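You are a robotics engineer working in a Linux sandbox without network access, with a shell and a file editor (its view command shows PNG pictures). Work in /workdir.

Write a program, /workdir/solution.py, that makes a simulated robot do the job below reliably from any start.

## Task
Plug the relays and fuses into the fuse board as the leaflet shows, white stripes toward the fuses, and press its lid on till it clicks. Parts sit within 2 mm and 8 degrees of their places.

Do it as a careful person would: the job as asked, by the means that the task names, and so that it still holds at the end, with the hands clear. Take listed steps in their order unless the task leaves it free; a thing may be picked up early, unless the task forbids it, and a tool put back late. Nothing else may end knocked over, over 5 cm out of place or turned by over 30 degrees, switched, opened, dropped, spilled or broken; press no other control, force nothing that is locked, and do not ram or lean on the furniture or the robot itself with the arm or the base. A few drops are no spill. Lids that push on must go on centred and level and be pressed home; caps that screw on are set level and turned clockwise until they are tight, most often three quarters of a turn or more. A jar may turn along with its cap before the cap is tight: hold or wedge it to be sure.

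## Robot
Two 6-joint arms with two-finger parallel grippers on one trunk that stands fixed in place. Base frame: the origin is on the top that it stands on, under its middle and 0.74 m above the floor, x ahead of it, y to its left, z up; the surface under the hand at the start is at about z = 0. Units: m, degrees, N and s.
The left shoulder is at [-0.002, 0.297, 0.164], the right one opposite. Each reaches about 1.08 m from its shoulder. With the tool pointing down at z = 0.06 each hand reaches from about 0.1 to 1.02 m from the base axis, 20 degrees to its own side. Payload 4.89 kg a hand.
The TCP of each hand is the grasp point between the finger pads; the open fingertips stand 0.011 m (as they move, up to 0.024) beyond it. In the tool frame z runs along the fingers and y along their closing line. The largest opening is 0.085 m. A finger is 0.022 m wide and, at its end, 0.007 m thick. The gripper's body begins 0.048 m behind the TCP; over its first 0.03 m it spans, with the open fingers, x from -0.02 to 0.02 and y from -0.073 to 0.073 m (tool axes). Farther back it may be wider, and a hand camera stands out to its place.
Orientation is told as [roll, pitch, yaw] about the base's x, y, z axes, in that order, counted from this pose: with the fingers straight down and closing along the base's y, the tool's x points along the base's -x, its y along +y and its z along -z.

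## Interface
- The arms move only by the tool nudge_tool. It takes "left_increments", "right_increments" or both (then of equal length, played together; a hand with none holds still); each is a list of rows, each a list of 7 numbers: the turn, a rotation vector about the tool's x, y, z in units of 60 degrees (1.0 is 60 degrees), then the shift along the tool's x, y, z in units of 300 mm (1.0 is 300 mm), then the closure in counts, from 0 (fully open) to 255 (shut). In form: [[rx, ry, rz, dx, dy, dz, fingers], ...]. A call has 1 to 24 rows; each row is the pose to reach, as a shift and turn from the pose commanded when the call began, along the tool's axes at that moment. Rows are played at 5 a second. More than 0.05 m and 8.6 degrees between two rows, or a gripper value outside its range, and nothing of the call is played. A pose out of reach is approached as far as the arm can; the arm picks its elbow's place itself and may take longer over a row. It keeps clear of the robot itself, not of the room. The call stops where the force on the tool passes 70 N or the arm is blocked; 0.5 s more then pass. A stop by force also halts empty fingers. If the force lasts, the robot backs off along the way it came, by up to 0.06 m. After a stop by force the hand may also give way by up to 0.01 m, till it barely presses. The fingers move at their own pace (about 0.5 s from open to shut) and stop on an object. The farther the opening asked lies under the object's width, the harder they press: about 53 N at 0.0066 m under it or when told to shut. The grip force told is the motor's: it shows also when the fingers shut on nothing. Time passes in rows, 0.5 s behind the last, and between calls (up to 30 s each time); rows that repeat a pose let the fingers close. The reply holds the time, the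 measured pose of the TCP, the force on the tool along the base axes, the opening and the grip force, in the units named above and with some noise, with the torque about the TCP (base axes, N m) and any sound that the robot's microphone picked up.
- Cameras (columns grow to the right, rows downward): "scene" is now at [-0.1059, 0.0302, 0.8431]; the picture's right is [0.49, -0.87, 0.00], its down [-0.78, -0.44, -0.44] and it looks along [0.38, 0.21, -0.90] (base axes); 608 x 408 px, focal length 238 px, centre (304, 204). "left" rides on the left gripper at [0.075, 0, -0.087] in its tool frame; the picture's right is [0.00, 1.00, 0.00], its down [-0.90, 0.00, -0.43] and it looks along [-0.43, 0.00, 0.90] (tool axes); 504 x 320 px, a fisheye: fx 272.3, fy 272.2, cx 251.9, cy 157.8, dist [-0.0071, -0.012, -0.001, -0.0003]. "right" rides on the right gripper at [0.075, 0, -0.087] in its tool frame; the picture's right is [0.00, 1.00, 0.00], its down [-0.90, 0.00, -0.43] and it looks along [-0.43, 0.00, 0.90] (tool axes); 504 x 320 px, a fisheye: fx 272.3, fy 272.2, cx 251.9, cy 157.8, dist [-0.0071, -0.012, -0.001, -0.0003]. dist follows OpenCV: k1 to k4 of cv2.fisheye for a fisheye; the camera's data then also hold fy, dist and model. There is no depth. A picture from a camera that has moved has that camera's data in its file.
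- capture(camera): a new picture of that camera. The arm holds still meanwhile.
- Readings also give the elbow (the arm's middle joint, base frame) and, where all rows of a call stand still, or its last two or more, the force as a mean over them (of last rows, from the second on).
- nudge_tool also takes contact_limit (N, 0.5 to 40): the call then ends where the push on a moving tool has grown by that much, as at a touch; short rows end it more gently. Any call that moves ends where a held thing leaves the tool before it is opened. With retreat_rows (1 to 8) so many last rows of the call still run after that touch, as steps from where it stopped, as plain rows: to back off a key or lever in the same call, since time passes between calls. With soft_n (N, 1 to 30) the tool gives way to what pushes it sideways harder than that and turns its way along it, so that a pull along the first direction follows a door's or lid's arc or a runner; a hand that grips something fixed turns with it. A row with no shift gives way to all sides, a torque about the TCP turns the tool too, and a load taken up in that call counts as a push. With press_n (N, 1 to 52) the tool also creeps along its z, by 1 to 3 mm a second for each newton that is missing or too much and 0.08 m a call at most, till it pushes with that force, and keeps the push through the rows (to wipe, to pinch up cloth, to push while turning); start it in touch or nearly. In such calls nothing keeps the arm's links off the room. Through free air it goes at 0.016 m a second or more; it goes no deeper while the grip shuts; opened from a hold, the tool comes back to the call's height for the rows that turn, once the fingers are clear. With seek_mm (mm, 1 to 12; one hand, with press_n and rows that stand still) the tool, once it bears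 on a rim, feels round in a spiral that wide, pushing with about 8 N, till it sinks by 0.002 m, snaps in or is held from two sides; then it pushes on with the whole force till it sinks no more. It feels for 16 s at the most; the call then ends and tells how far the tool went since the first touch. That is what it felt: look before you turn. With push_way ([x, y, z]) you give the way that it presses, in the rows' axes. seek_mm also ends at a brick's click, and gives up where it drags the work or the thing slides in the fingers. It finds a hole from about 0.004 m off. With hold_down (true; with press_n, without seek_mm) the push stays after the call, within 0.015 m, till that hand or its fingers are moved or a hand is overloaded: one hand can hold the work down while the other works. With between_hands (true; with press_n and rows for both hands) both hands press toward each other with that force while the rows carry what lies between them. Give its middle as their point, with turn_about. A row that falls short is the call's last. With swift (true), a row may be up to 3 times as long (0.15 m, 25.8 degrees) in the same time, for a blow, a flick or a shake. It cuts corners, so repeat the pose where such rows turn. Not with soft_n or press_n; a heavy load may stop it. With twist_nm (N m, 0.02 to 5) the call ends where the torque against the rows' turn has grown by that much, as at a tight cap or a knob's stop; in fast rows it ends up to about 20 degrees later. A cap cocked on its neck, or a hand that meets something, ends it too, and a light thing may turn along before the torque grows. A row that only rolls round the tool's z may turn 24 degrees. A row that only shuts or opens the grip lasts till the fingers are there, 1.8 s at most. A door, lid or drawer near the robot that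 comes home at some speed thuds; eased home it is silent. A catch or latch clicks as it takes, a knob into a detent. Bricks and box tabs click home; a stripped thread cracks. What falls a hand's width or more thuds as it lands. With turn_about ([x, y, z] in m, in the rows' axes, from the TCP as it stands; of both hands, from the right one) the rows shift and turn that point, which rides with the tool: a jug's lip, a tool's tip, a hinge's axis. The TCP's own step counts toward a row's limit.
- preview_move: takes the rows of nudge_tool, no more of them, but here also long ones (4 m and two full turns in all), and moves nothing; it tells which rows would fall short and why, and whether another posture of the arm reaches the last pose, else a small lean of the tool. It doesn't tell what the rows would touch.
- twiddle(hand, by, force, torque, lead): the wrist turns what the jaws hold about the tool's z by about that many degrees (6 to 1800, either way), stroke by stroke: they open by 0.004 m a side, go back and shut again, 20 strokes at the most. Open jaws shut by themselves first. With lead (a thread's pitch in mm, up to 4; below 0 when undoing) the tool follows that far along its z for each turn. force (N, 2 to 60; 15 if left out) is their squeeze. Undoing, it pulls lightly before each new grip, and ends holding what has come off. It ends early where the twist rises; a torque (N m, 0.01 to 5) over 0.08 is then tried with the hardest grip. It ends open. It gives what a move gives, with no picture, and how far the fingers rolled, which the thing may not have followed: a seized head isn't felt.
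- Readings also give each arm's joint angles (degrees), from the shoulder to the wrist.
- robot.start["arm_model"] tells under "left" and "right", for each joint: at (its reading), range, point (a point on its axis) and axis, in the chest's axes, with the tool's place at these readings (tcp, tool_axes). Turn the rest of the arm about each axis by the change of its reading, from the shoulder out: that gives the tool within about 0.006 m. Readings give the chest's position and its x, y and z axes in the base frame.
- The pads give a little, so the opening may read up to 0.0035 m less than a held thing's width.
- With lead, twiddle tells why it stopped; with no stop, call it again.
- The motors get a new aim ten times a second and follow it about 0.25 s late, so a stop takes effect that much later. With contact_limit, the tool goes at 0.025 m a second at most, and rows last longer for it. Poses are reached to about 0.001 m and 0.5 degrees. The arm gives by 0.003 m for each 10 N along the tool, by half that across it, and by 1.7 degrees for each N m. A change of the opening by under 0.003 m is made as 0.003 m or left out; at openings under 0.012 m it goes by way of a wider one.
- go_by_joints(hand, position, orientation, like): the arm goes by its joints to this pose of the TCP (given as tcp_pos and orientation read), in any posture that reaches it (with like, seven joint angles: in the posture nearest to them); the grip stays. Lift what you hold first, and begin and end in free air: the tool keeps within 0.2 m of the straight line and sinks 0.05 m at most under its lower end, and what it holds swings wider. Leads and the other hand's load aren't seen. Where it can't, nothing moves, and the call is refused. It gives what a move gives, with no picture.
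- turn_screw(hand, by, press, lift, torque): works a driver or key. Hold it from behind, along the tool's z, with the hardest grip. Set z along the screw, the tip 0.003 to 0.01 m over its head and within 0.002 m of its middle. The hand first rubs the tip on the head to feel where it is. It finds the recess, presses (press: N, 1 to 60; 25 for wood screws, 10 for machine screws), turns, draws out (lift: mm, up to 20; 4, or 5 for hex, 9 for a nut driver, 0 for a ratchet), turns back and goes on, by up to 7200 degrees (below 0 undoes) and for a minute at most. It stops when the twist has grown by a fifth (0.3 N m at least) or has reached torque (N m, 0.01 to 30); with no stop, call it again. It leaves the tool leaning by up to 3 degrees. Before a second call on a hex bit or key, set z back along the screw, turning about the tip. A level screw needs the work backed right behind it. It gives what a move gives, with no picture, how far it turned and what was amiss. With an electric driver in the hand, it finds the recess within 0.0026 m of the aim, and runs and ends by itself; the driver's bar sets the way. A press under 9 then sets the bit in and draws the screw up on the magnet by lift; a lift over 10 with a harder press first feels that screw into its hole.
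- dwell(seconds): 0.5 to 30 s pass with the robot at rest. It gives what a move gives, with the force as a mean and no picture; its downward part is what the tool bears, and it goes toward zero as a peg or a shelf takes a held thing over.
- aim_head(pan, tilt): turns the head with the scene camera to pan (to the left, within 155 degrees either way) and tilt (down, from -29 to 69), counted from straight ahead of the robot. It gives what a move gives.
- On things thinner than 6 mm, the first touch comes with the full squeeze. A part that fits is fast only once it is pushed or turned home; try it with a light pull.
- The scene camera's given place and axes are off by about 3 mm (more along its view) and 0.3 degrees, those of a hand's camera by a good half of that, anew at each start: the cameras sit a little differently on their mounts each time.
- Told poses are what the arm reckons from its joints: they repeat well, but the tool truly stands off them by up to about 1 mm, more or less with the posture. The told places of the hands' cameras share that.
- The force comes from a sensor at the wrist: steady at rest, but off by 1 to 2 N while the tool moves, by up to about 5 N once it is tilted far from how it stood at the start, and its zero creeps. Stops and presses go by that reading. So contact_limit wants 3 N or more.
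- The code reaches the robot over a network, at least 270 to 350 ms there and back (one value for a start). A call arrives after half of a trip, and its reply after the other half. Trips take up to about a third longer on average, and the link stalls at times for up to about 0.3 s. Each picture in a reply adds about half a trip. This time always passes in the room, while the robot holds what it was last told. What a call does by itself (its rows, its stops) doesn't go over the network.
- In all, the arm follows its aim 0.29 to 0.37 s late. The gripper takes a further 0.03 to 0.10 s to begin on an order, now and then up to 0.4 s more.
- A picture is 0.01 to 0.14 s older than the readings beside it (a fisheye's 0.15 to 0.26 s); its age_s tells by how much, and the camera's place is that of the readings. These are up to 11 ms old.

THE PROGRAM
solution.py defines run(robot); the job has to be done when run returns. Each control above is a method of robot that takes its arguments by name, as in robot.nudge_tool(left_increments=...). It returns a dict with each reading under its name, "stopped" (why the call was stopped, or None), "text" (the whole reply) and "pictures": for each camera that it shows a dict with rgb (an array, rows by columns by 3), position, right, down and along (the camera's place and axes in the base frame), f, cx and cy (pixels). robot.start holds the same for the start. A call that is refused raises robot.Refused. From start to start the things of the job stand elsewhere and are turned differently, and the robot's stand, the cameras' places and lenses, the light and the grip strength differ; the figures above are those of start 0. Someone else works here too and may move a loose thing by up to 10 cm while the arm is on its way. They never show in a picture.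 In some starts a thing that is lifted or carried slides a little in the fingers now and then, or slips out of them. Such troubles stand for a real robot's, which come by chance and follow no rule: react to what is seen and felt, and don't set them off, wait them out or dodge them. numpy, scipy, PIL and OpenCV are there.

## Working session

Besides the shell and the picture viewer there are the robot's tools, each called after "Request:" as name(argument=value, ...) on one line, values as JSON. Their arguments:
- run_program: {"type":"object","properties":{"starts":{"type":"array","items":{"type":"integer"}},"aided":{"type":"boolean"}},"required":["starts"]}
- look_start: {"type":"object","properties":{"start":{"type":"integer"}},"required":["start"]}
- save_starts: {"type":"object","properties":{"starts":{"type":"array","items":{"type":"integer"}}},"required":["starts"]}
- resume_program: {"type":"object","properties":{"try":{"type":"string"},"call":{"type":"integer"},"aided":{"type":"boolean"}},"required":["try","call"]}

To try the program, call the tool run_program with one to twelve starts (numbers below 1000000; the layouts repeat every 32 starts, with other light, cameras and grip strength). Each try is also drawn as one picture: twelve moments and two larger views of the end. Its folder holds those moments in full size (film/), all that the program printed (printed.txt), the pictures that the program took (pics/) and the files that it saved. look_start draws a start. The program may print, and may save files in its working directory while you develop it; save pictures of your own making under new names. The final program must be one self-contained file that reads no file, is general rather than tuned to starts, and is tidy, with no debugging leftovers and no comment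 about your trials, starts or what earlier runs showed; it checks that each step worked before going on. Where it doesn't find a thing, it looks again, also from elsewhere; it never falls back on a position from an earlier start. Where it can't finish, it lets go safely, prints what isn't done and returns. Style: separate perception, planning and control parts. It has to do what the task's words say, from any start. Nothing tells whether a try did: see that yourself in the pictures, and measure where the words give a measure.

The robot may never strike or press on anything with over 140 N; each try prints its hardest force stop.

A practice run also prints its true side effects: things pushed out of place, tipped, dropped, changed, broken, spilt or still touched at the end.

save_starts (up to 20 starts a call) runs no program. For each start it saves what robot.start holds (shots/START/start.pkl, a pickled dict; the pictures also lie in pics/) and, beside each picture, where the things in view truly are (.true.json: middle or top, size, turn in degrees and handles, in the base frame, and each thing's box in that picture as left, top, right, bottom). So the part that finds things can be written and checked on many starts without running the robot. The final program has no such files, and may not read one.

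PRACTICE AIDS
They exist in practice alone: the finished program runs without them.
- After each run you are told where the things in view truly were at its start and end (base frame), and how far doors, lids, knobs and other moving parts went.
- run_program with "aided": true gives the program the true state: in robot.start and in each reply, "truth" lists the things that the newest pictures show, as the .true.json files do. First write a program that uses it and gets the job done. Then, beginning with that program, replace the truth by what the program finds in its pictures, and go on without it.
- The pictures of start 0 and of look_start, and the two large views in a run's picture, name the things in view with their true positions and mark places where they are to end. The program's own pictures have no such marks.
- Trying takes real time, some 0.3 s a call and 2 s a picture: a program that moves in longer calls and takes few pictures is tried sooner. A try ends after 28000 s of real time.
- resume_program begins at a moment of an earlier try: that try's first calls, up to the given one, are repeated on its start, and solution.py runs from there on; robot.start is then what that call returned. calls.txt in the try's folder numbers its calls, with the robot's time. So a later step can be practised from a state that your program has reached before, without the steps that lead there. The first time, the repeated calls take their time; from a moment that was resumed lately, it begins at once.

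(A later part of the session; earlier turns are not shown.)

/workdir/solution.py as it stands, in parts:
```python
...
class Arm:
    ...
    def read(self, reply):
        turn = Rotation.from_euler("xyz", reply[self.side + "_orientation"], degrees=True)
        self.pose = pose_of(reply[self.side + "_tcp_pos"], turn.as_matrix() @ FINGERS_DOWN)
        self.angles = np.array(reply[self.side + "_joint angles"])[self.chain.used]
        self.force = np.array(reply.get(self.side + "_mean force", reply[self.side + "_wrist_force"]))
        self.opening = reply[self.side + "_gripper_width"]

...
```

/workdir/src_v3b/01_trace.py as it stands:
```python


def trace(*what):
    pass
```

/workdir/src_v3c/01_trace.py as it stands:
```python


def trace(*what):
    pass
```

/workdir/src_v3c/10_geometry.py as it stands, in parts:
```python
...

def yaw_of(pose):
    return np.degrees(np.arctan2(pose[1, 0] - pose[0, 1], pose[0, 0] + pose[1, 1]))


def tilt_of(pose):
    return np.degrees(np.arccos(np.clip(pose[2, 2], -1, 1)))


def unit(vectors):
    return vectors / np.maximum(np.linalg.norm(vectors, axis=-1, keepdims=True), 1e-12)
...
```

```bash
cd /workdir && python - <<'E'
p='src/10_geometry.py'; s=open(p).read()
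blk='''def yaw_of(pose):
    return np.degrees(np.arctan2(pose[1, 0] - pose[0, 1], pose[0, 0] + pose[1, 1]))


def tilt_of(pose):
    return np.degrees(np.arccos(np.clip(pose[2, 2], -1, 1)))


'''
assert blk in s
open(p,'w').write(s.replace(blk,''))
open('src/01_trace.py','a').write('\n\n'+blk.rstrip()+'\n')
E
./mk.sh final; wc -l solution.py; python -m pyflakes solution.py 2>&1 | head; sed -n 1,30p solution.py; cat src/70_job.py
```

```text
1496 solution.py
python3.13: No module named pyflakes
"""Plugs the relays and fuses into the fuse board and presses its lid on.

The head's camera finds the board, the lid and the two blocks of parts; the hand cameras measure them
closely. Each part is gripped, carried over its socket, felt in and pushed till it clicks, and is then
looked at in its place. After any trouble the hand is freed and the bench is looked over anew.
"""

import copy
import itertools
import math
from dataclasses import dataclass, replace
from typing import NamedTuple

import cv2
import numpy as np
from scipy import ndimage
from scipy.optimize import linear_sum_assignment
from scipy.spatial.transform import Rotation


class Trouble(Exception):
    """A step did not come out as it should."""


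class OutOfReach(Trouble):
    """The working arm can't get to where a step needs it."""


# ----------------------------------------------------------------------------
# Geometry: a pose is a 4 x 4 matrix, lengths are in metres, angles in degrees


# ----------------------------------------------------------------------------
# Control: getting about, looking, taking and setting down
# ----------------------------------------------------------------------------

class Hands:
    """The two arms, of which one works while the other stays parked."""

    def __init__(self, robot, world):
        self.world = world
        self.arms = {side: Arm(robot, side) for side in ("left", "right")}
        self.arm = None

    def route(self, goal, opening, then=(), but=None):
        """A clear path for the working arm to the goal, from which it also reaches `then`; or None."""
        arm = self.arm
        paths = routes(arm.chain, arm.aim, goal, hand_points(opening, arm.load), self.world.obstacles(but))
        return next((path for path in paths if arm.reaches(path + list(then))), None)

    def travel(self, goal):
        path = self.route(goal, self.arm.opening, but=self.arm.load)
        if path is None:
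            raise Trouble("there is no clear way for the arm")
        self.arm.follow(path)

    def park(self):
        if self.arm is not None:
            self.travel(self.arm.chain.links(READY)[0])
            self.arm.swing(FOLDED, PARKED)
            self.arm = None

    def use(self, side):
        if self.arm is not self.arms[side]:
            self.park()
            self.arm = self.arms[side]
            self.arm.swing(FOLDED, READY)

    def look_from(self, poses):
        """A picture from the first of these poses that the arm can get to, or None."""
        for pose in poses:
            path = self.route(pose, self.arm.opening)
            if path is not None:
                self.arm.follow(path)
                return self.arm.look()
        return None

    def look_around(self, point, stations):
        """Pictures of a point from stations, each a turn from the arm's inward yaw and a distance."""
        self.arm.set_opening(WIDE_OPEN)
        views = [self.look_from(views_of(point, self.arm.inward + turn + np.array([0, 20, -20]), distance))
                 for turn, distance in stations]
        if not any(views):
            raise OutOfReach("the arm can't get to where it would look from")
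        return [view for view in views if view is not None]

    def sight(self, part, rise=0.0):
        """The part's exact pose, if it shows where it should be or up to `rise` above; else None."""
        views = self.look_around(carry(part.pose, part.shape.height * UP), [(-25, 0.08), (25, 0.07)])
        return measure([view.behind(self.world.screens()) for view in views], part, MM, rise)

    def look_down(self):
        """A picture of the whole bench, from high above it."""
        arm = self.arm
        arm.set_opening(WIDE_OPEN)
        self.travel(pose_of((0.34, arm.base[1] / 4, 0.68), FINGERS_DOWN) @ turned(z=90) @ inverse(arm.mount))
        return arm.look()

    def grip(self, part, seat):
        """Grips a standing part in a way that also lets the arm set it down on the seat."""
        arm = self.arm
        grip = HANDLE if part.shape == LID else part.shape
        above, obstacles = shifted(z=grip.height + 0.006), self.world.obstacles(but=part)
        for opening, hold in itertools.product((grip.length + 0.012, grip.length + 0.008), holds_on(part, arm.base)):
            ends = [(part.pose @ hold, opening), (seat @ hold, grip.length + 0.008)]
            if all(is_clear(arm.chain, arm.chain.solve(pose), hand_points(width), obstacles) for pose, width in ends):
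                path = self.route(part.pose @ above @ hold, max(opening, arm.opening), [part.pose @ hold])
                if path is not None:
                    break
        else:
            raise OutOfReach("the arm can't get a grip on it")
        trace("hold", part.colour, tilt_of(hold @ pose_of(axes=FINGERS_DOWN)), yaw_of(hold @ pose_of(axes=FINGERS_DOWN)))
        arm.set_opening(opening)
        arm.follow(path)
        pose = measure([arm.look().behind(self.world.screens(but=part))], part, 4 * MM)
        if pose is None:
            raise Trouble("it is no longer where it was")
        part.pose = pose
        if gap_between(arm.aim, pose @ above @ hold)[0] > 0.002:
            arm.slide(pose @ above @ hold)
        arm.settle(pose @ hold, contact_limit=6)
        miss = step_between(inverse(hold), inverse(arm.pose) @ pose)
        arm.set_opening(0)
        if abs(arm.opening - grip.length) > 0.002:
            raise Trouble("the fingers did not close on it")
        arm.load, arm.origin = replace(part, pose=inverse(hold) @ stepped(miss * [0, 1, 1, 1, 0, 0])), pose
        self.world.loose = [other for other in self.world.loose if other is not part]

    def bring_over(self, seat, clearance):
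        """Carries the load to above the seat and looks whether it slid. Gives the tool's pose for seating it."""
        arm = self.arm
        arm.rise(arm.load.shape.pins + 0.008, pace=0.005)
        self.travel(shifted(z=clearance) @ seat @ inverse(arm.load.pose))
        if not arm.holds():
            raise Trouble("it slipped out of the fingers")
        pose = arm.pose @ arm.load.pose
        arm.load.pose = inverse(arm.pose) @ shifted(z=-slide_of(arm.look(), replace(arm.load, pose=pose))) @ pose
        return seat @ inverse(arm.load.pose)

    def enter(self, goal, depth, force):
        """Sets the load into an opening of this depth. Only where it is in does it give way to a push."""
        arm = self.arm
        rim = goal[2, 3] + depth
        arm.settle(shifted(z=depth + 0.002) @ goal, pace=0.008)
        arm.push(rim, 12)
        touch = arm.height

        def entered():
            return arm.clicked or touch - arm.height > 0.9 * MM or rim - arm.height > 3.8 * MM

        if not entered():
            arm.push(touch, 22)
        if not entered():
            arm.seek(force)
        if not entered():
            raise Trouble("it does not find its way in")

    def press_home(self, goal):
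        arm = self.arm
        for force in (18, 28, 38, 48, 56):
            was_clicked = arm.clicked
            if was_clicked and arm.height - goal[2, 3] < 0.6 * MM:
                break
            arm.push(goal[2, 3], force)
            if was_clicked or arm.force[2] > 50:
                break
        arm.ease()
        if not arm.clicked and not (arm.height - goal[2, 3] < MM and arm.stands_pull()):
            raise Trouble("it does not click home")

    def let_go(self, pose):
        """Opens the fingers and draws them off the load, which stays at this pose. Gives it as a part."""
        arm = self.arm
        part, arm.load = replace(arm.load, pose=pose), None
        arm.set_opening(arm.opening + 0.008)
        arm.rise(0.03, pace=0.01)
        return part

    def plug(self, socket):
        """Pushes the load home in the socket, lets go of it and checks that it sits there. Gives it as a part."""
        arm, seat = self.arm, self.arm.board @ socket.place
        arm.clicked, goal = False, seat @ inverse(arm.load.pose)
        if gap_between(arm.pose, goal)[0] > socket.depth - MM:
            goal = self.bring_over(seat, socket.depth + (0.035 if socket.shape == LID else 0.012))
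            self.enter(goal, socket.depth, 45 if socket.shape in (RELAY, LID) else 31)
        self.press_home(goal)
        part = self.let_go(seat)
        if measure([arm.look().behind(self.world.screens())], part, MM) is None and self.sight(part) is None:
            raise Trouble("it does not show in its place")
        return part

    def put_back(self, seat):
        """Sets the load down in a pocket or on the bench."""
        arm, shape = self.arm, self.arm.load.shape
        arm.clicked, goal = False, self.bring_over(seat, shape.pins + 0.012)
        if shape.pins:
            self.enter(goal, shape.pins, 12)
        arm.push(goal[2, 3], 2)
        arm.ease()
        self.let_go(seat)

    def clear(self):
        """After a trouble: puts back what is still held, and draws the fingers off whatever they were at.

        What has once failed to go back is lowered onto whatever is under it.
        """
        arm = self.arm
        if arm is None:
            return
        arm.aim = arm.pose
        if arm.load is not None and arm.holds():
            origin, arm.origin = arm.origin, None
            if origin is not None:
                self.put_back(origin)
            else:
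                arm.lower()
        arm.load = None
        if arm.height < 0.12:
            arm.set_opening(arm.opening + 0.006)
            arm.rise(0.04, pace=0.01)


# ----------------------------------------------------------------------------
# The job
# ----------------------------------------------------------------------------

HEAD_AIMS = ((0, 69), (20, 62), (-20, 62))
LOOK_TURNS = (0, 0, 60, -60, 0)  # one for each attempt at a step


class Job:
    def __init__(self, robot):
        self.robot = robot
        self.world = World()
        self.hands = Hands(robot, self.world)
        self.scene_error = np.eye(4)
        self.muddled, self.retries = False, 0

    def overview(self, source):
        """A view of the whole bench: from the head at an aim, or from high up with the camera of one side's hand."""
        if source in self.hands.arms:
            self.hands.use(source)
            return self.hands.look_down()
        self.hands.park()
        self.robot.aim_head(pan=source[0], tilt=source[1])
        view = View(self.robot.capture(camera="scene")["pictures"]["scene"])
        view.pose = inverse(self.scene_error) @ view.pose
        return view

    def survey(self):
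        """Finds the large things, from one place after the other. Each further attempt begins elsewhere."""
        sources, found, poses = HEAD_AIMS + tuple(self.hands.arms), {}, self.world.poses
        bases = [shifted(*arm.base) for arm in self.hands.arms.values()]
        for source in sources[self.retries:] + sources[:self.retries]:
            found = find_things(self.overview(source), bases, poses.get(BOARD), source in HEAD_AIMS) | found
            poses.update(found)
            if all(thing in found for thing in (BOARD, LID, *BLOCKS)) and LEAFLET in poses:
                break
        self.world.loose = []

    def measure_board(self):
        """Finds the board's slots with the working arm's camera, and how far off the scene camera is."""
        arm, poses = self.hands.arm, self.world.poses
        board = self.world.pose_of(BOARD)
        views = self.hands.look_around(carry(board, BOARD.height * UP),
                                       [(-2 * arm.inward, 0.08), (-arm.inward, 0.08), (0, 0.1), (0, 0.05)])
        top, correction, support = calibrate([view.behind(self.world.screens()) for view in views], board)
        if support < 0.75:
            del poses[BOARD]
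            raise Trouble("the board's slots don't show where they should")
        arm.board, arm.mount = top, arm.mount @ correction
        error = shifted(*board[:2, 3] - top[:2, 3])
        self.scene_error = error @ self.scene_error
        poses.update({thing: inverse(error) @ pose for thing, pose in poses.items()})
        poses[BOARD] = top @ shifted(z=-BOARD.height)

    def with_either_arm(self, pose, step):
        """Does a step at this pose with the arm that reaches across to it, or else with the other."""
        sides = ("right", "left") if pose[1, 3] > 0 else ("left", "right")
        for side in sides:
            self.hands.use(side)
            if self.hands.arm.board is None:
                self.measure_board()
            try:
                return step()
            except OutOfReach:
                if side == sides[-1]:
                    raise

    def look_at(self, thing, height, model):
        """Measures a block or the lid with a hand camera, and gives the pictures."""
        pose, turn = self.world.pose_of(thing), LOOK_TURNS[self.retries]
        views = self.with_either_arm(pose, lambda: self.hands.look_around(
            carry(self.world.poses[thing], height * UP), [(turn - 25, 0.12), (turn + 25, 0.1)]))
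        fit = fit_outline(views, model, self.world.poses[thing])
        trace("locate", fit.pose[:2, 3] * 1e3, yaw_of(fit.pose), fit.support)
        if fit.support < 0.5:
            raise Trouble("it is no longer where it was")
        self.world.poses[thing] = fit.pose
        return views

    def find_in_block(self, socket):
        """A part for this socket, from those that stand in its block."""
        world, block = self.world, next(block for block in BLOCKS if socket in block.sockets)
        if not any(part.suits(socket) for part in world.loose):
            views = self.look_at(block, block.shape.height, outline_model(block.shape))
            world.loose = [part for part in read_pockets(views, block, world.poses[block]) if part is not None]
            trace("parts", [(p.colour, round(p.shape.length * 1e3), round(yaw_of(p.pose))) for p in world.loose])
        part = next((part for part in world.loose if part.suits(socket)), None)
        if part is None:
            raise Trouble("it is not in its block")
        return part

    def find_fallen_lid(self):
        """Seeks the lid along its way to the board."""
        pose = self.world.pose_of(LID)
        way = [pose, *straight(pose, self.world.pose_of(BOARD), 6)]
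        stations = [(-share * self.hands.arm.inward, 0.16) for share in (0, 0.5, 1, 1.5)]
        fit = fit_fallen_lid(self.hands.look_around(carry(way[3], LID.height * UP), stations), way)
        trace("fallen lid", carry(fit.pose, 0.032 * UP), yaw_of(fit.pose), tilt_of(fit.pose), fit.support)
        if fit.support < 0.45:
            raise Trouble("it is nowhere to be seen")
        self.world.poses[LID] = fit.pose

    def find_lid(self):
        try:
            self.look_at(LID, LID.height, lid_model)
        except Trouble:
            if not self.retries:
                raise
            self.with_either_arm(self.world.pose_of(LID), self.find_fallen_lid)
        return Part(LID, LID_SOCKET.colour, self.world.poses[LID])

    def find_in_socket(self, socket):
        """The part that a broken-off attempt has left standing in this socket, or None."""
        def step():
            seat = self.hands.arm.board @ socket.place
            return self.hands.sight(Part(socket.shape, socket.colour, seat), socket.depth)

        pose = self.with_either_arm(self.world.pose_of(BOARD), step) if self.retries else None
        return None if pose is None else Part(socket.shape, socket.colour, pose)

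    def fill(self, socket):
        """Finds the socket's part, takes it there and pushes it home."""
        def grip():
            seat = self.hands.arm.board @ socket.place
            if not part.shape.keyed and part.pose[:3, 0] @ seat[:3, 0] < 0:
                part.pose = part.pose @ turned(z=180)
            self.hands.grip(part, seat)

        part = self.find_in_socket(socket) or (self.find_lid() if socket.shape == LID else self.find_in_block(socket))
        self.with_either_arm(part.pose, grip)
        self.world.seat(self.hands.plug(socket))

    def attempt(self, name, step, *arguments):
        """Does a step. After a trouble it frees the hand, looks anew at the bench and tries again."""
        trace("step", name)
        for retries in range(len(LOOK_TURNS)):
            self.retries = retries
            try:
                if self.muddled:
                    self.hands.clear()
                    self.survey()
                    self.muddled = False
                step(*arguments)
                return True
            except (Trouble, self.robot.Refused) as trouble:
                trace("TROUBLE", trouble)
                self.muddled, reason = True, trouble
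        print(f"Not done: {name} ({reason}).")
        return False

    def begin(self):
        for arm in self.hands.arms.values():
            arm.stow()

    def run(self):
        if not self.attempt("the job", self.begin):
            return
        filled = []
        for sockets in (RELAY_SOCKETS, FUSE_SOCKETS, [LID_SOCKET]):
            if LID_SOCKET in sockets and not all(filled):
                print("Not done: the lid (parts are missing under it).")
                break
            self.attempt("looking over the bench", self.survey)
            filled += [self.attempt(f"the {socket.name}", self.fill, socket) for socket in sockets]
        self.attempt("parking the arm", self.hands.park)


def run(robot):
    Job(robot).run()
```

Request:
run_program(starts=[20,21,22,23,24,25,26,27,28,29,30,31], aided=false)

```text
start 20: the program ran to its end; ended at 593 s after 312 calls; force stops 0; side effects: none; picture: runs/034_start20/film.png
truly, at the start (base frame, m): large blue fuse middle [0.121, -0.253, 0.022], turned -109.0 degrees; large yellow fuse middle [0.19, -0.237, 0.022], turned -109.0 degrees; large red fuse middle [0.146, -0.181, 0.022], turned -109.0 degrees; large green fuse middle [0.165, -0.309, 0.022], turned -109.0 degrees; large orange fuse middle [0.133, -0.217, 0.022], turned -109.0 degrees; small yellow fuse middle [0.177, -0.273, 0.021], turned -109.0 degrees; small red fuse middle [0.108, -0.289, 0.021], turned -109.0 degrees; small blue fuse middle [0.202, -0.201, 0.021], turned -109.0 degrees; black relay middle [0.006, 0.165, 0.026], turned -107.0 degrees; grey relay middle [0.081, 0.204, 0.026], turned -107.0 degrees; green relay middle [0.024, 0.222, 0.026], turned -107.0 degrees; black relay middle [0.064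, 0.147, 0.026], turned -107.0 degrees; clear lid middle [0.225, 0.263, 0.032], turned -88.0 degrees; fuse board leaflet middle [0.408, -0.093, 0.133], turned -87.0 degrees; fuse block middle [0.155, -0.245, 0.009], turned -109.0 degrees
truly, at the end (base frame, m): large blue fuse middle [0.157, 0.072, 0.044], turned -90.0 degrees; large yellow fuse middle [0.157, 0.049, 0.045], turned -90.0 degrees; large red fuse middle [0.157, 0.026, 0.045], turned -90.0 degrees; large green fuse middle [0.157, 0.003, 0.045], turned -90.0 degrees; large orange fuse middle [0.157, -0.02, 0.045], turned -90.0 degrees; small yellow fuse middle [0.157, -0.041, 0.044], turned -90.0 degrees; small red fuse middle [0.157, -0.06, 0.043], turned -90.0 degrees; small blue fuse middle [0.157, -0.079, 0.043], turned -90.0 degrees; black relay middle [0.207, 0.066, 0.048], turned -90.0 degrees; grey relay middle [0.207, 0.022, 0.048], turned -90.0 degrees; green relay middle [0.207, -0.022, 0.048], turned -90.0 degrees; black relay middle [0.207, -0.066, 0.048], turned -90.0 degrees; clear lid middle [0.18, 0.0, 0.064], turned -90.0 degrees

start 21: the program ran to its end; ended at 581 s after 324 calls; force stops 0; side effects: none; picture: runs/034_start21/film.png
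truly, at the start (base frame, m): large blue fuse middle [0.127, -0.253, 0.022], turned -81.0 degrees; large yellow fuse middle [0.18, -0.207, 0.022], turned -81.0 degrees; large red fuse middle [0.115, -0.178, 0.022], turned -81.0 degrees; large green fuse middle [0.192, -0.282, 0.022], turned -81.0 degrees; large orange fuse middle [0.121, -0.215, 0.022], turned -81.0 degrees; small yellow fuse middle [0.186, -0.244, 0.021], turned -81.0 degrees; small red fuse middle [0.132, -0.291, 0.021], turned -81.0 degrees; small blue fuse middle [0.175, -0.169, 0.021], turned -81.0 degrees; black relay middle [0.009, 0.105, 0.026], turned -92.0 degrees; grey relay middle [0.071, 0.163, 0.026], turned -92.0 degrees; green relay middle [0.011, 0.165, 0.026], turned -92.0 degrees; black relay middle [0.069, 0.103, 0.026], turned -92.0 degrees; clear lid middle [0.219, 0.238, 0.032], turned -81.0 degrees; fuse board leaflet middle [0.431, 0.133, 0.133], turned -94.0 degrees; fuse block middle [0.153, -0.23, 0.009], turned -81.0 degrees
truly, at the end (base frame, m): large blue fuse middle [0.157, 0.072, 0.044], turned -90.0 degrees; large yellow fuse middle [0.157, 0.049, 0.045], turned -90.0 degrees; large red fuse middle [0.157, 0.026, 0.045], turned -90.0 degrees; large green fuse middle [0.157, 0.003, 0.045], turned -90.0 degrees; large orange fuse middle [0.157, -0.02, 0.045], turned -90.0 degrees; small yellow fuse middle [0.157, -0.041, 0.043], turned -90.0 degrees; small red fuse middle [0.157, -0.06, 0.043], turned -90.0 degrees; small blue fuse middle [0.157, -0.079, 0.043], turned -90.0 degrees; black relay middle [0.207, 0.066, 0.048], turned -90.0 degrees; grey relay middle [0.207, 0.022, 0.048], turned -90.0 degrees; green relay middle [0.207, -0.022, 0.048], turned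 -90.0 degrees; black relay middle [0.207, -0.066, 0.048], turned -90.0 degrees; clear lid middle [0.18, 0.0, 0.064], turned -90.0 degrees

start 22: the program ran to its end; ended at 584 s after 307 calls; force stops 0; side effects: none; picture: runs/034_start22/film.png
truly, at the start (base frame, m): large blue fuse middle [0.045, -0.232, 0.022], turned -64.0 degrees; large yellow fuse middle [0.082, -0.172, 0.022], turned -64.0 degrees; large red fuse middle [0.011, -0.164, 0.022], turned -64.0 degrees; large green fuse middle [0.116, -0.24, 0.022], turned -64.0 degrees; large orange fuse middle [0.028, -0.198, 0.022], turned -64.0 degrees; black relay middle [0.06, 0.096, 0.026], turned -89.0 degrees; grey relay middle [0.119, 0.157, 0.026], turned -89.0 degrees; green relay middle [0.059, 0.156, 0.026], turned -89.0 degrees; black relay middle [0.12, 0.097, 0.026], turned -89.0 degrees; clear lid middle [0.259, 0.241, 0.032], turned -90.0 degrees; fuse board leaflet middle [0.416, -0.154, 0.133], turned -111.0 degrees
truly, at the end (base frame, m): large blue fuse middle [0.157, 0.022, 0.044], turned -90.0 degrees; large yellow fuse middle [0.157, -0.001, 0.044], turned -90.0 degrees; large red fuse middle [0.157, -0.024, 0.045], turned -90.0 degrees; large green fuse middle [0.157, -0.047, 0.045], turned -90.0 degrees; large orange fuse middle [0.157, -0.07, 0.045], turned -90.0 degrees; small yellow fuse middle [0.157, -0.091, 0.043], turned -90.0 degrees; small red fuse middle [0.157, -0.11, 0.043], turned -90.0 degrees; small blue fuse middle [0.157, -0.129, 0.043], turned -90.0 degrees; black relay middle [0.207, 0.016, 0.048], turned -91.0 degrees; grey relay middle [0.207, -0.028, 0.048], turned -90.0 degrees; green relay middle [0.207, -0.072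, 0.048], turned -90.0 degrees; black relay middle [0.207, -0.116, 0.048], turned -90.0 degrees; clear lid middle [0.18, -0.05, 0.064], turned -90.0 degrees

start 23: the program ran to its end; ended at 601 s after 303 calls; force stops 0; side effects: none; picture: runs/034_start23/film.png
truly, at the start (base frame, m): large blue fuse middle [0.193, -0.281, 0.022], turned -96.0 degrees; large yellow fuse middle [0.256, -0.25, 0.022], turned -96.0 degrees; large red fuse middle [0.201, -0.206, 0.022], turned -96.0 degrees; large green fuse middle [0.248, -0.325, 0.022], turned -96.0 degrees; large orange fuse middle [0.197, -0.244, 0.022], turned -96.0 degrees; small yellow fuse middle [0.252, -0.288, 0.021], turned -96.0 degrees; small red fuse middle [0.189, -0.319, 0.021], turned -96.0 degrees; small blue fuse middle [0.26, -0.212, 0.021], turned -96.0 degrees; black relay middle [0.015, 0.208, 0.026], turned -102.0 degrees; grey relay middle [0.087, 0.254, 0.026], turned -102.0 degrees; black relay middle [0.074, 0.195, 0.026], turned -102.0 degrees; clear lid middle [0.25, 0.287, 0.032], turned -76.0 degrees; fuse board leaflet middle [0.466, -0.034, 0.133], turned -97.0 degrees; fuse block middle [0.225, -0.266, 0.009], turned -96.0 degrees
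truly, at the end (base frame, m): large blue fuse middle [0.157, 0.072, 0.044], turned -90.0 degrees; large yellow fuse middle [0.157, 0.049, 0.044], turned -90.0 degrees; large red fuse middle [0.157, 0.026, 0.045], turned -90.0 degrees; large green fuse middle [0.157, 0.003, 0.044], turned -90.0 degrees; large orange fuse middle [0.157, -0.02, 0.045], turned -90.0 degrees; small yellow fuse middle [0.157, -0.041, 0.043], turned -90.0 degrees; small red fuse middle [0.157, -0.06, 0.043], turned -90.0 degrees; small blue fuse middle [0.157, -0.079, 0.043], turned -90.0 degrees; black relay middle [0.207, -0.066, 0.048], turned -90.0 degrees; grey relay middle [0.207, 0.022, 0.048], turned -90.0 degrees; green relay middle [0.207, -0.022, 0.048], turned -90.0 degrees; black relay middle [0.207, 0.066, 0.048], turned -90.0 degrees; clear lid middle [0.18, 0.0, 0.064], turned -90.0 degrees

start 24: the program ran to its end; ended at 589 s after 321 calls; force stops 0; side effects: none; picture: runs/034_start24/film.png
truly, at the start (base frame, m): large blue fuse middle [0.159, -0.276, 0.022], turned -66.0 degrees; large yellow fuse middle [0.198, -0.216, 0.022], turned -66.0 degrees; large red fuse middle [0.127, -0.206, 0.022], turned -66.0 degrees; large green fuse middle [0.229, -0.286, 0.022], turned -66.0 degrees; large orange fuse middle [0.143, -0.241, 0.022], turned -66.0 degrees; small yellow fuse middle [0.213, -0.251, 0.021], turned -66.0 degrees; small red fuse middle [0.174, -0.31, 0.021], turned -66.0 degrees; small blue fuse middle [0.182, -0.182, 0.021], turned -66.0 degrees; black relay middle [0.015, 0.097, 0.026], turned -92.0 degrees; grey relay middle [0.077, 0.155, 0.026], turned -92.0 degrees; green relay middle [0.017, 0.157, 0.026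], turned -92.0 degrees; black relay middle [0.075, 0.095, 0.026], turned -92.0 degrees; clear lid middle [0.238, 0.275, 0.032], turned -92.0 degrees; fuse board leaflet middle [0.504, 0.08, 0.133], turned -86.0 degrees; fuse block middle [0.178, -0.246, 0.009], turned -66.0 degrees
truly, at the end (base frame, m): large blue fuse middle [0.157, 0.072, 0.044], turned -90.0 degrees; large yellow fuse middle [0.157, 0.049, 0.045], turned -90.0 degrees; large red fuse middle [0.157, 0.026, 0.045], turned -90.0 degrees; large green fuse middle [0.157, 0.003, 0.045], turned -90.0 degrees; large orange fuse middle [0.157, -0.02, 0.044], turned -90.0 degrees; small yellow fuse middle [0.157, -0.041, 0.043], turned -90.0 degrees; small red fuse middle [0.157, -0.06, 0.043], turned -90.0 degrees; small blue fuse middle [0.157, -0.079, 0.043], turned -90.0 degrees; black relay middle [0.207, 0.066, 0.048], turned -90.0 degrees; grey relay middle [0.207, 0.022, 0.048], turned -90.0 degrees; green relay middle [0.207, -0.022, 0.048], turned -90.0 degrees; black relay middle [0.207, -0.066, 0.048], turned -90.0 degrees; clear lid middle [0.18, 0.0, 0.064], turned -90.0 degrees

start 25: the program ran to its end; ended at 772 s after 364 calls; force stops 0; side effects: none; picture: runs/034_start25/film.png
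truly, at the start (base frame, m): large blue fuse middle [0.08, -0.25, 0.022], turned -67.0 degrees; large yellow fuse middle [0.121, -0.191, 0.022], turned -67.0 degrees; large red fuse middle [0.051, -0.179, 0.022], turned -67.0 degrees; large green fuse middle [0.15, -0.262, 0.022], turned -67.0 degrees; large orange fuse middle [0.066, -0.214, 0.022], turned -67.0 degrees; small yellow fuse middle [0.136, -0.227, 0.021], turned -67.0 degrees; small red fuse middle [0.095, -0.285, 0.021], turned -67.0 degrees; small blue fuse middle [0.107, -0.156, 0.021], turned -67.0 degrees; black relay middle [0.024, 0.235, 0.026], turned -109.0 degrees; grey relay middle [0.1, 0.273, 0.026], turned -109.0 degrees; green relay middle [0.044, 0.292, 0.026], turned -109.0 degrees; black relay middle [0.081, 0.216, 0.026], turned -109.0 degrees; clear lid middle [0.249, 0.236, 0.032], turned -93.0 degrees; fuse board leaflet middle [0.443, 0.098, 0.133], turned -86.0 degrees; fuse block middle [0.101, -0.221, 0.009], turned -67.0 degrees
truly, at the end (base frame, m): large blue fuse middle [0.157, 0.072, 0.045], turned -90.0 degrees; large yellow fuse middle [0.157, 0.049, 0.045], turned -90.0 degrees; large red fuse middle [0.157, 0.026, 0.044], turned -90.0 degrees; large green fuse middle [0.157, 0.003, 0.045], turned -90.0 degrees; large orange fuse middle [0.157, -0.02, 0.045], turned -90.0 degrees; small yellow fuse middle [0.157, -0.041, 0.043], turned -90.0 degrees; small red fuse middle [0.157, -0.06, 0.043], turned -90.0 degrees; small blue fuse middle [0.157, -0.079, 0.043], turned -90.0 degrees; black relay middle [0.207, 0.066, 0.048], turned -90.0 degrees; grey relay middle [0.207, 0.022, 0.048], turned -90.0 degrees; green relay middle [0.013, 0.26, 0.032], turned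 -27.0 degrees; black relay middle [0.207, -0.066, 0.048], turned -90.0 degrees; clear lid middle [0.249, 0.236, 0.032], turned -93.0 degrees
Not done: the PUMP relay (it is not in its block).
Not done: the lid (parts are missing under it).

start 26: the program ran to its end; ended at 571 s after 320 calls; force stops 0; side effects: none; picture: runs/034_start26/film.png
truly, at the start (base frame, m): large blue fuse middle [0.181, -0.265, 0.022], turned -70.0 degrees; large yellow fuse middle [0.224, -0.209, 0.022], turned -70.0 degrees; large red fuse middle [0.154, -0.194, 0.022], turned -70.0 degrees; large green fuse middle [0.25, -0.28, 0.022], turned -70.0 degrees; large orange fuse middle [0.167, -0.23, 0.022], turned -70.0 degrees; small yellow fuse middle [0.237, -0.244, 0.021], turned -70.0 degrees; small red fuse middle [0.194, -0.301, 0.021], turned -70.0 degrees; small blue fuse middle [0.21, -0.173, 0.021], turned -70.0 degrees; black relay middle [0.008, 0.098, 0.026], turned -99.0 degrees; grey relay middle [0.077, 0.148, 0.026], turned -99.0 degrees; green relay middle [0.018, 0.157, 0.026], turned -99.0 degrees; black relay middle [0.068, 0.089, 0.026], turned -99.0 degrees; clear lid middle [0.29, 0.287, 0.032], turned -73.0 degrees; fuse board leaflet middle [0.401, -0.073, 0.133], turned -91.0 degrees; fuse block middle [0.202, -0.237, 0.009], turned -70.0 degrees
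truly, at the end (base frame, m): large blue fuse middle [0.157, 0.072, 0.044], turned -90.0 degrees; large yellow fuse middle [0.157, 0.049, 0.044], turned -90.0 degrees; large red fuse middle [0.157, 0.026, 0.045], turned -90.0 degrees; large green fuse middle [0.157, 0.003, 0.044], turned -90.0 degrees; large orange fuse middle [0.157, -0.02, 0.045], turned -90.0 degrees; small yellow fuse middle [0.157, -0.041, 0.043], turned -90.0 degrees; small red fuse middle [0.157, -0.06, 0.043], turned -90.0 degrees; small blue fuse middle [0.157, -0.079, 0.043], turned -90.0 degrees; black relay middle [0.207, 0.066, 0.048], turned -90.0 degrees; grey relay middle [0.207, 0.022, 0.048], turned -90.0 degrees; green relay middle [0.207, -0.022, 0.048], turned -90.0 degrees; black relay middle [0.207, -0.066, 0.048], turned -90.0 degrees; clear lid middle [0.18, 0.0, 0.064], turned -90.0 degrees

start 27: the program ran to its end; ended at 598 s after 314 calls; force stops 0; side effects: none; picture: runs/034_start27/film.png
truly, at the start (base frame, m): large blue fuse middle [0.099, -0.256, 0.022], turned -98.0 degrees; large yellow fuse middle [0.164, -0.227, 0.022], turned -98.0 degrees; large red fuse middle [0.11, -0.181, 0.022], turned -98.0 degrees; large green fuse middle [0.152, -0.302, 0.022], turned -98.0 degrees; large orange fuse middle [0.104, -0.218, 0.022], turned -98.0 degrees; small yellow fuse middle [0.158, -0.265, 0.021], turned -98.0 degrees; small red fuse middle [0.093, -0.293, 0.021], turned -98.0 degrees; small blue fuse middle [0.169, -0.189, 0.021], turned -98.0 degrees; black relay middle [0.07, 0.112, 0.026], turned -57.0 degrees; grey relay middle [0.088, 0.195, 0.026], turned -57.0 degrees; green relay middle [0.038, 0.163, 0.026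], turned -57.0 degrees; black relay middle [0.12, 0.145, 0.026], turned -57.0 degrees; clear lid middle [0.233, 0.234, 0.032], turned -89.0 degrees; fuse board leaflet middle [0.434, 0.13, 0.133], turned -97.0 degrees; fuse block middle [0.131, -0.241, 0.009], turned -98.0 degrees
truly, at the end (base frame, m): large blue fuse middle [0.157, 0.072, 0.045], turned -90.0 degrees; large yellow fuse middle [0.157, 0.049, 0.044], turned -90.0 degrees; large red fuse middle [0.157, 0.026, 0.044], turned -90.0 degrees; large green fuse middle [0.157, 0.003, 0.045], turned -90.0 degrees; large orange fuse middle [0.157, -0.02, 0.044], turned -90.0 degrees; small yellow fuse middle [0.157, -0.041, 0.043], turned -90.0 degrees; small red fuse middle [0.157, -0.06, 0.043], turned -90.0 degrees; small blue fuse middle [0.157, -0.079, 0.043], turned -90.0 degrees; black relay middle [0.207, 0.066, 0.048], turned -90.0 degrees; grey relay middle [0.207, 0.022, 0.048], turned -90.0 degrees; green relay middle [0.207, -0.022, 0.048], turned -90.0 degrees; black relay middle [0.207, -0.066, 0.048], turned -90.0 degrees; clear lid middle [0.18, 0.0, 0.064], turned -90.0 degrees

start 28: the program ran to its end; ended at 605 s after 308 calls; force stops 0; side effects: none; picture: runs/034_start28/film.png
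truly, at the start (base frame, m): large blue fuse middle [0.2, -0.292, 0.022], turned -67.0 degrees; large yellow fuse middle [0.24, -0.233, 0.022], turned -67.0 degrees; large red fuse middle [0.17, -0.222, 0.022], turned -67.0 degrees; large green fuse middle [0.27, -0.303, 0.022], turned -67.0 degrees; large orange fuse middle [0.185, -0.257, 0.022], turned -67.0 degrees; small yellow fuse middle [0.255, -0.268, 0.021], turned -67.0 degrees; small red fuse middle [0.215, -0.327, 0.021], turned -67.0 degrees; small blue fuse middle [0.225, -0.198, 0.021], turned -67.0 degrees; black relay middle [0.066, 0.153, 0.026], turned -78.0 degrees; grey relay middle [0.111, 0.224, 0.026], turned -78.0 degrees; green relay middle [0.053, 0.211, 0.026], turned -78.0 degrees; black relay middle [0.124, 0.165, 0.026], turned -78.0 degrees; clear lid middle [0.234, 0.249, 0.032], turned -89.0 degrees; fuse board leaflet middle [0.46, -0.033, 0.133], turned -104.0 degrees; fuse block middle [0.22, -0.263, 0.009], turned -67.0 degrees
truly, at the end (base frame, m): large blue fuse middle [0.157, 0.072, 0.044], turned -90.0 degrees; large yellow fuse middle [0.157, 0.049, 0.045], turned -90.0 degrees; large red fuse middle [0.157, 0.026, 0.044], turned -90.0 degrees; large green fuse middle [0.157, 0.003, 0.045], turned -90.0 degrees; large orange fuse middle [0.157, -0.02, 0.044], turned -90.0 degrees; small yellow fuse middle [0.157, -0.041, 0.043], turned -90.0 degrees; small red fuse middle [0.157, -0.06, 0.043], turned -90.0 degrees; small blue fuse middle [0.157, -0.079, 0.043], turned -90.0 degrees; black relay middle [0.207, 0.066, 0.048], turned -90.0 degrees; grey relay middle [0.207, 0.022, 0.048], turned -90.0 degrees; green relay middle [0.207, -0.022, 0.048], turned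 -90.0 degrees; black relay middle [0.207, -0.066, 0.048], turned -90.0 degrees; clear lid middle [0.18, 0.0, 0.064], turned -90.0 degrees

start 29: the program ran to its end; ended at 585 s after 315 calls; force stops 0; side effects: none; picture: runs/034_start29/film.png
truly, at the start (base frame, m): large blue fuse middle [0.018, -0.199, 0.022], turned -77.0 degrees; large yellow fuse middle [0.068, -0.148, 0.022], turned -77.0 degrees; large red fuse middle [0.001, -0.124, 0.022], turned -77.0 degrees; large green fuse middle [0.085, -0.222, 0.022], turned -77.0 degrees; large orange fuse middle [0.009, -0.162, 0.022], turned -77.0 degrees; small yellow fuse middle [0.076, -0.185, 0.021], turned -77.0 degrees; small blue fuse middle [0.059, -0.111, 0.021], turned -77.0 degrees; black relay middle [0.077, 0.11, 0.026], turned -53.0 degrees; grey relay middle [0.089, 0.194, 0.026], turned -53.0 degrees; green relay middle [0.041, 0.159, 0.026], turned -53.0 degrees; black relay middle [0.125, 0.146, 0.026], turned -53.0 degrees; clear lid middle [0.242, 0.294, 0.032], turned -86.0 degrees; fuse board leaflet middle [0.442, 0.012, 0.133], turned -86.0 degrees
truly, at the end (base frame, m): large blue fuse middle [0.157, 0.072, 0.045], turned -90.0 degrees; large yellow fuse middle [0.157, 0.049, 0.045], turned -90.0 degrees; large red fuse middle [0.157, 0.026, 0.045], turned -90.0 degrees; large green fuse middle [0.157, 0.003, 0.045], turned -90.0 degrees; large orange fuse middle [0.157, -0.02, 0.045], turned -90.0 degrees; small yellow fuse middle [0.157, -0.041, 0.043], turned -90.0 degrees; small red fuse middle [0.157, -0.06, 0.043], turned -90.0 degrees; small blue fuse middle [0.157, -0.079, 0.043], turned -90.0 degrees; black relay middle [0.207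, 0.066, 0.048], turned -90.0 degrees; grey relay middle [0.207, 0.022, 0.048], turned -90.0 degrees; green relay middle [0.207, -0.022, 0.048], turned -90.0 degrees; black relay middle [0.207, -0.066, 0.048], turned -90.0 degrees; clear lid middle [0.18, 0.0, 0.064], turned -90.0 degrees

start 30: the program ran to its end; ended at 630 s after 334 calls; force stops 0; side effects: none; picture: runs/034_start30/film.png
truly, at the start (base frame, m): large blue fuse middle [0.165, -0.298, 0.022], turned -97.0 degrees; large yellow fuse middle [0.229, -0.267, 0.022], turned -97.0 degrees; large red fuse middle [0.174, -0.222, 0.022], turned -97.0 degrees; large green fuse middle [0.22, -0.342, 0.022], turned -97.0 degrees; large orange fuse middle [0.169, -0.26, 0.022], turned -97.0 degrees; small yellow fuse middle [0.224, -0.305, 0.021], turned -97.0 degrees; small red fuse middle [0.16, -0.335, 0.021], turned -97.0 degrees; small blue fuse middle [0.233, -0.229, 0.021], turned -97.0 degrees; black relay middle [0.045, 0.242, 0.026], turned -123.0 degrees; grey relay middle [0.128, 0.259, 0.026], turned -123.0 degrees; green relay middle [0.078, 0.292, 0.026], turned -123.0 degrees; black relay middle [0.095, 0.209, 0.026], turned -123.0 degrees; clear lid middle [0.304, 0.242, 0.032], turned -63.0 degrees; fuse board leaflet middle [0.444, -0.112, 0.133], turned -76.0 degrees; fuse block middle [0.197, -0.282, 0.009], turned -97.0 degrees
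truly, at the end (base frame, m): large blue fuse middle [0.157, 0.072, 0.044], turned -90.0 degrees; large yellow fuse middle [0.157, 0.049, 0.045], turned -90.0 degrees; large red fuse middle [0.157, 0.026, 0.044], turned -90.0 degrees; large green fuse middle [0.157, 0.003, 0.045], turned -90.0 degrees; large orange fuse middle [0.157, -0.02, 0.044], turned -90.0 degrees; small yellow fuse middle [0.157, -0.041, 0.043], turned -90.0 degrees; small red fuse middle [0.157, -0.06, 0.043], turned -90.0 degrees; small blue fuse middle [0.157, -0.079, 0.043], turned -90.0 degrees; black relay middle [0.207, 0.066, 0.048], turned -90.0 degrees; grey relay middle [0.207, 0.022, 0.048], turned -90.0 degrees; green relay middle [0.207, -0.022, 0.048], turned -90.0 degrees; black relay middle [0.207, -0.066, 0.048], turned -90.0 degrees; clear lid middle [0.18, 0.0, 0.064], turned -90.0 degrees

start 31: the program ran to its end; ended at 561 s after 308 calls; force stops 0; side effects: none; picture: runs/034_start31/film.png
truly, at the start (base frame, m): large blue fuse middle [0.194, -0.271, 0.022], turned -61.0 degrees; large yellow fuse middle [0.227, -0.208, 0.022], turned -61.0 degrees; large red fuse middle [0.156, -0.204, 0.022], turned -61.0 degrees; large green fuse middle [0.264, -0.274, 0.022], turned -61.0 degrees; large orange fuse middle [0.175, -0.237, 0.022], turned -61.0 degrees; small yellow fuse middle [0.246, -0.241, 0.021], turned -61.0 degrees; small red fuse middle [0.212, -0.304, 0.021], turned -61.0 degrees; small blue fuse middle [0.208, -0.175, 0.021], turned -61.0 degrees; black relay middle [0.079, 0.204, 0.026], turned -59.0 degrees; grey relay middle [0.1, 0.286, 0.026], turned -59.0 degrees; green relay middle [0.048, 0.255, 0.026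], turned -59.0 degrees; black relay middle [0.131, 0.235, 0.026], turned -59.0 degrees; clear lid middle [0.263, 0.254, 0.032], turned -100.0 degrees; fuse board leaflet middle [0.504, -0.025, 0.133], turned -93.0 degrees; fuse block middle [0.21, -0.239, 0.009], turned -61.0 degrees
truly, at the end (base frame, m): large blue fuse middle [0.157, 0.072, 0.045], turned -90.0 degrees; large yellow fuse middle [0.157, 0.049, 0.044], turned -90.0 degrees; large red fuse middle [0.157, 0.026, 0.045], turned -90.0 degrees; large green fuse middle [0.157, 0.003, 0.045], turned -90.0 degrees; large orange fuse middle [0.157, -0.02, 0.044], turned -90.0 degrees; small yellow fuse middle [0.157, -0.041, 0.043], turned -90.0 degrees; small red fuse middle [0.157, -0.06, 0.043], turned -90.0 degrees; small blue fuse middle [0.157, -0.079, 0.043], turned -90.0 degrees; black relay middle [0.207, 0.066, 0.048], turned -90.0 degrees; grey relay middle [0.207, 0.022, 0.048], turned -90.0 degrees; green relay middle [0.207, -0.022, 0.048], turned -90.0 degrees; black relay middle [0.207, -0.066, 0.048], turned -90.0 degrees; clear lid middle [0.18, 0.0, 0.064], turned -90.0 degrees
```

```bash
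cd /workdir && ls runs/034_start25 runs/034_start25/pics | head -150 && cat runs/034_start25/printed.txt && sed -n 1,200p runs/034_start25/calls.txt | cut -c1-170
```

```text
runs/034_start25:
calls.txt
film
film.png
pics
printed.txt
solution.py

runs/034_start25/pics:
000_left.json
000_left.png
000_right.json
000_right.png
000_scene.json
000_scene.png
009_scene.json
009_scene.png
015_right.json
015_right.png
019_right.json
019_right.png
023_right.json
023_right.png
026_right.json
026_right.png
030_right.json
030_right.png
034_right.json
034_right.png
039_right.json
039_right.png
047_right.json
047_right.png
060_right.json
060_right.png
065_right.json
065_right.png
072_right.json
072_right.png
085_right.json
085_right.png
094_right.json
094_right.png
106_scene.json
106_scene.png
111_left.json
111_left.png
115_left.json
115_left.png
118_left.json
118_left.png
121_left.json
121_left.png
125_left.json
125_left.png
128_left.json
128_left.png
138_right.json
138_right.png
141_right.json
141_right.png
148_scene.json
148_scene.png
153_right.json
153_right.png
156_right.json
156_right.png
159_right.json
159_right.png
162_right.json
162_right.png
173_left.json
173_left.png
181_right.json
181_right.png
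185_right.json
185_right.png
188_right.json
188_right.png
191_right.json
191_right.png
196_right.json
196_right.png
199_right.json
199_right.png
203_right.json
203_right.png
206_right.json
206_right.png
209_right.json
209_right.png
216_scene.json
216_scene.png
220_right.json
220_right.png
223_right.json
223_right.png
228_right.json
228_right.png
234_right.json
234_right.png
244_right.json
244_right.png
249_scene.json
249_scene.png
253_left.json
253_left.png
256_left.json
256_left.png
261_left.json
261_left.png
267_left.json
267_left.png
276_left.json
276_left.png
280_left.json
280_left.png
286_left.json
286_left.png
295_left.json
295_left.png
299_left.json
299_left.png
305_left.json
305_left.png
314_left.json
314_left.png
318_left.json
318_left.png
324_left.json
324_left.png
333_left.json
333_left.png
337_left.json
337_left.png
343_left.json
343_left.png
353_left.json
353_left.png
357_left.json
357_left.png
363_left.json
363_left.png
371_left.json
371_left.png
375_left.json
375_left.png
381_left.json
381_left.png
389_left.json
Not done: the PUMP relay (it is not in its block).
Not done: the lid (parts are missing under it).
1 1.8 s nudge_tool
2 7.3 s nudge_tool
3 9.4 s nudge_tool
4 15.3 s nudge_tool
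5 16.8 s nudge_tool
6 18.2 s aim_head
7 18.6 s capture
8 30.2 s nudge_tool
9 30.9 s preview_move
10 35.2 s nudge_tool
11 35.6 s capture
12 36.6 s preview_move
13 40.9 s nudge_tool
14 41.3 s capture
15 42.2 s preview_move
16 46.5 s nudge_tool
17 46.9 s capture
18 47.6 s preview_move
19 49.5 s nudge_tool
20 49.8 s capture
21 55.6 s preview_move
22 58.9 s nudge_tool
23 59.2 s capture
24 60.1 s preview_move
25 63.3 s nudge_tool
26 63.7 s capture
27 65.0 s preview_move
28 66.9 s nudge_tool
29 69.8 s nudge_tool
30 70.1 s capture
31 73.4 s nudge_tool
32 75.2 s nudge_tool
33 77.5 s nudge_tool
34 78.1 s preview_move
35 81.7 s nudge_tool
36 82.1 s capture
37 84.2 s nudge_tool
38 86.4 s nudge_tool
39 88.5 s nudge_tool
40 90.7 s nudge_tool
41 92.6 s nudge_tool
42 94.5 s nudge_tool
43 96.1 s nudge_tool
44 98.0 s nudge_tool
45 100.0 s nudge_tool
46 100.4 s capture
47 101.3 s preview_move
48 103.0 s nudge_tool
49 106.0 s nudge_tool
50 106.3 s capture
51 109.6 s nudge_tool
52 111.5 s nudge_tool
53 113.7 s nudge_tool
54 114.3 s preview_move
55 118.0 s nudge_tool
56 118.4 s capture
57 120.7 s nudge_tool
58 122.9 s nudge_tool
59 125.0 s nudge_tool
60 127.2 s nudge_tool
61 129.1 s nudge_tool
62 130.9 s nudge_tool
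63 132.6 s nudge_tool
64 134.4 s nudge_tool
65 136.5 s nudge_tool
66 136.9 s capture
67 137.9 s preview_move
68 138.5 s preview_move
69 139.1 s preview_move
70 139.8 s preview_move
71 140.4 s preview_move
72 142.1 s nudge_tool
73 145.5 s nudge_tool
74 145.9 s capture
75 149.0 s nudge_tool
76 150.9 s nudge_tool
77 154.1 s nudge_tool
78 154.8 s preview_move
79 156.9 s nudge_tool
80 157.6 s preview_move
81 161.2 s nudge_tool
82 167.7 s nudge_tool
83 169.3 s aim_head
84 169.7 s capture
85 180.5 s nudge_tool
86 181.2 s preview_move
87 185.4 s nudge_tool
88 185.8 s capture
89 186.6 s preview_move
90 190.9 s nudge_tool
91 191.2 s capture
92 192.1 s preview_move
93 196.3 s nudge_tool
94 196.7 s capture
95 197.4 s preview_move
96 199.3 s nudge_tool
97 199.7 s capture
98 205.2 s preview_move
99 207.6 s nudge_tool
100 208.0 s capture
101 208.8 s preview_move
102 211.9 s nudge_tool
103 212.3 s capture
104 213.5 s preview_move
105 217.2 s nudge_tool
106 222.7 s nudge_tool
107 228.3 s nudge_tool
108 230.5 s nudge_tool
109 231.1 s preview_move
110 234.7 s nudge_tool
111 235.1 s capture
112 235.9 s preview_move
113 239.0 s nudge_tool
114 239.4 s capture
115 242.3 s nudge_tool
116 243.1 s preview_move
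117 248.1 s nudge_tool
118 253.7 s nudge_tool
119 255.5 s aim_head
120 255.9 s capture
121 267.6 s nudge_tool
122 268.2 s preview_move
123 271.9 s nudge_tool
124 272.3 s capture
125 273.1 s preview_move
126 276.1 s nudge_tool
127 276.5 s capture
128 277.9 s preview_move
129 281.0 s nudge_tool
130 281.4 s capture
131 282.2 s preview_move
132 285.3 s nudge_tool
133 285.7 s capture
134 288.8 s nudge_tool
135 289.7 s preview_move
136 295.6 s nudge_tool
137 296.8 s nudge_tool
138 302.5 s nudge_tool
139 308.0 s nudge_tool
140 308.7 s preview_move
141 312.3 s nudge_tool
142 312.7 s capture
143 323.4 s preview_move
144 327.1 s nudge_tool
145 332.6 s nudge_tool
146 338.2 s nudge_tool
147 338.9 s preview_move
148 342.5 s nudge_tool
149 342.9 s capture
150 343.6 s preview_move
151 346.7 s nudge_tool
152 347.0 s capture
153 348.5 s preview_move
154 352.8 s nudge_tool
155 353.1 s capture
156 353.9 s preview_move
157 356.9 s nudge_tool
158 357.3 s capture
159 360.3 s nudge_tool
160 361.1 s preview_move
161 366.2 s nudge_tool
162 366.6 s capture
163 377.0 s preview_move
164 381.3 s nudge_tool
165 381.7 s capture
166 382.5 s preview_move
167 385.5 s nudge_tool
168 385.9 s capture
169 387.2 s preview_move
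170 390.2 s nudge_tool
171 390.6 s capture
172 391.3 s preview_move
173 394.4 s nudge_tool
174 394.7 s capture
175 397.9 s nudge_tool
176 398.6 s preview_move
177 403.7 s nudge_tool
178 409.2 s nudge_tool
179 410.8 s aim_head
180 411.2 s capture
181 422.8 s nudge_tool
182 423.4 s preview_move
183 427.0 s nudge_tool
184 427.4 s capture
185 428.2 s preview_move
186 431.2 s nudge_tool
187 431.6 s capture
188 432.8 s preview_move
189 434.8 s nudge_tool
190 437.7 s nudge_tool
191 438.1 s capture
192 441.2 s nudge_tool
193 443.0 s nudge_tool
194 445.3 s nudge_tool
195 446.1 s preview_move
196 450.4 s nudge_tool
197 450.7 s capture
198 452.9 s nudge_tool
199 455.1 s nudge_tool
200 457.4 s nudge_tool
```

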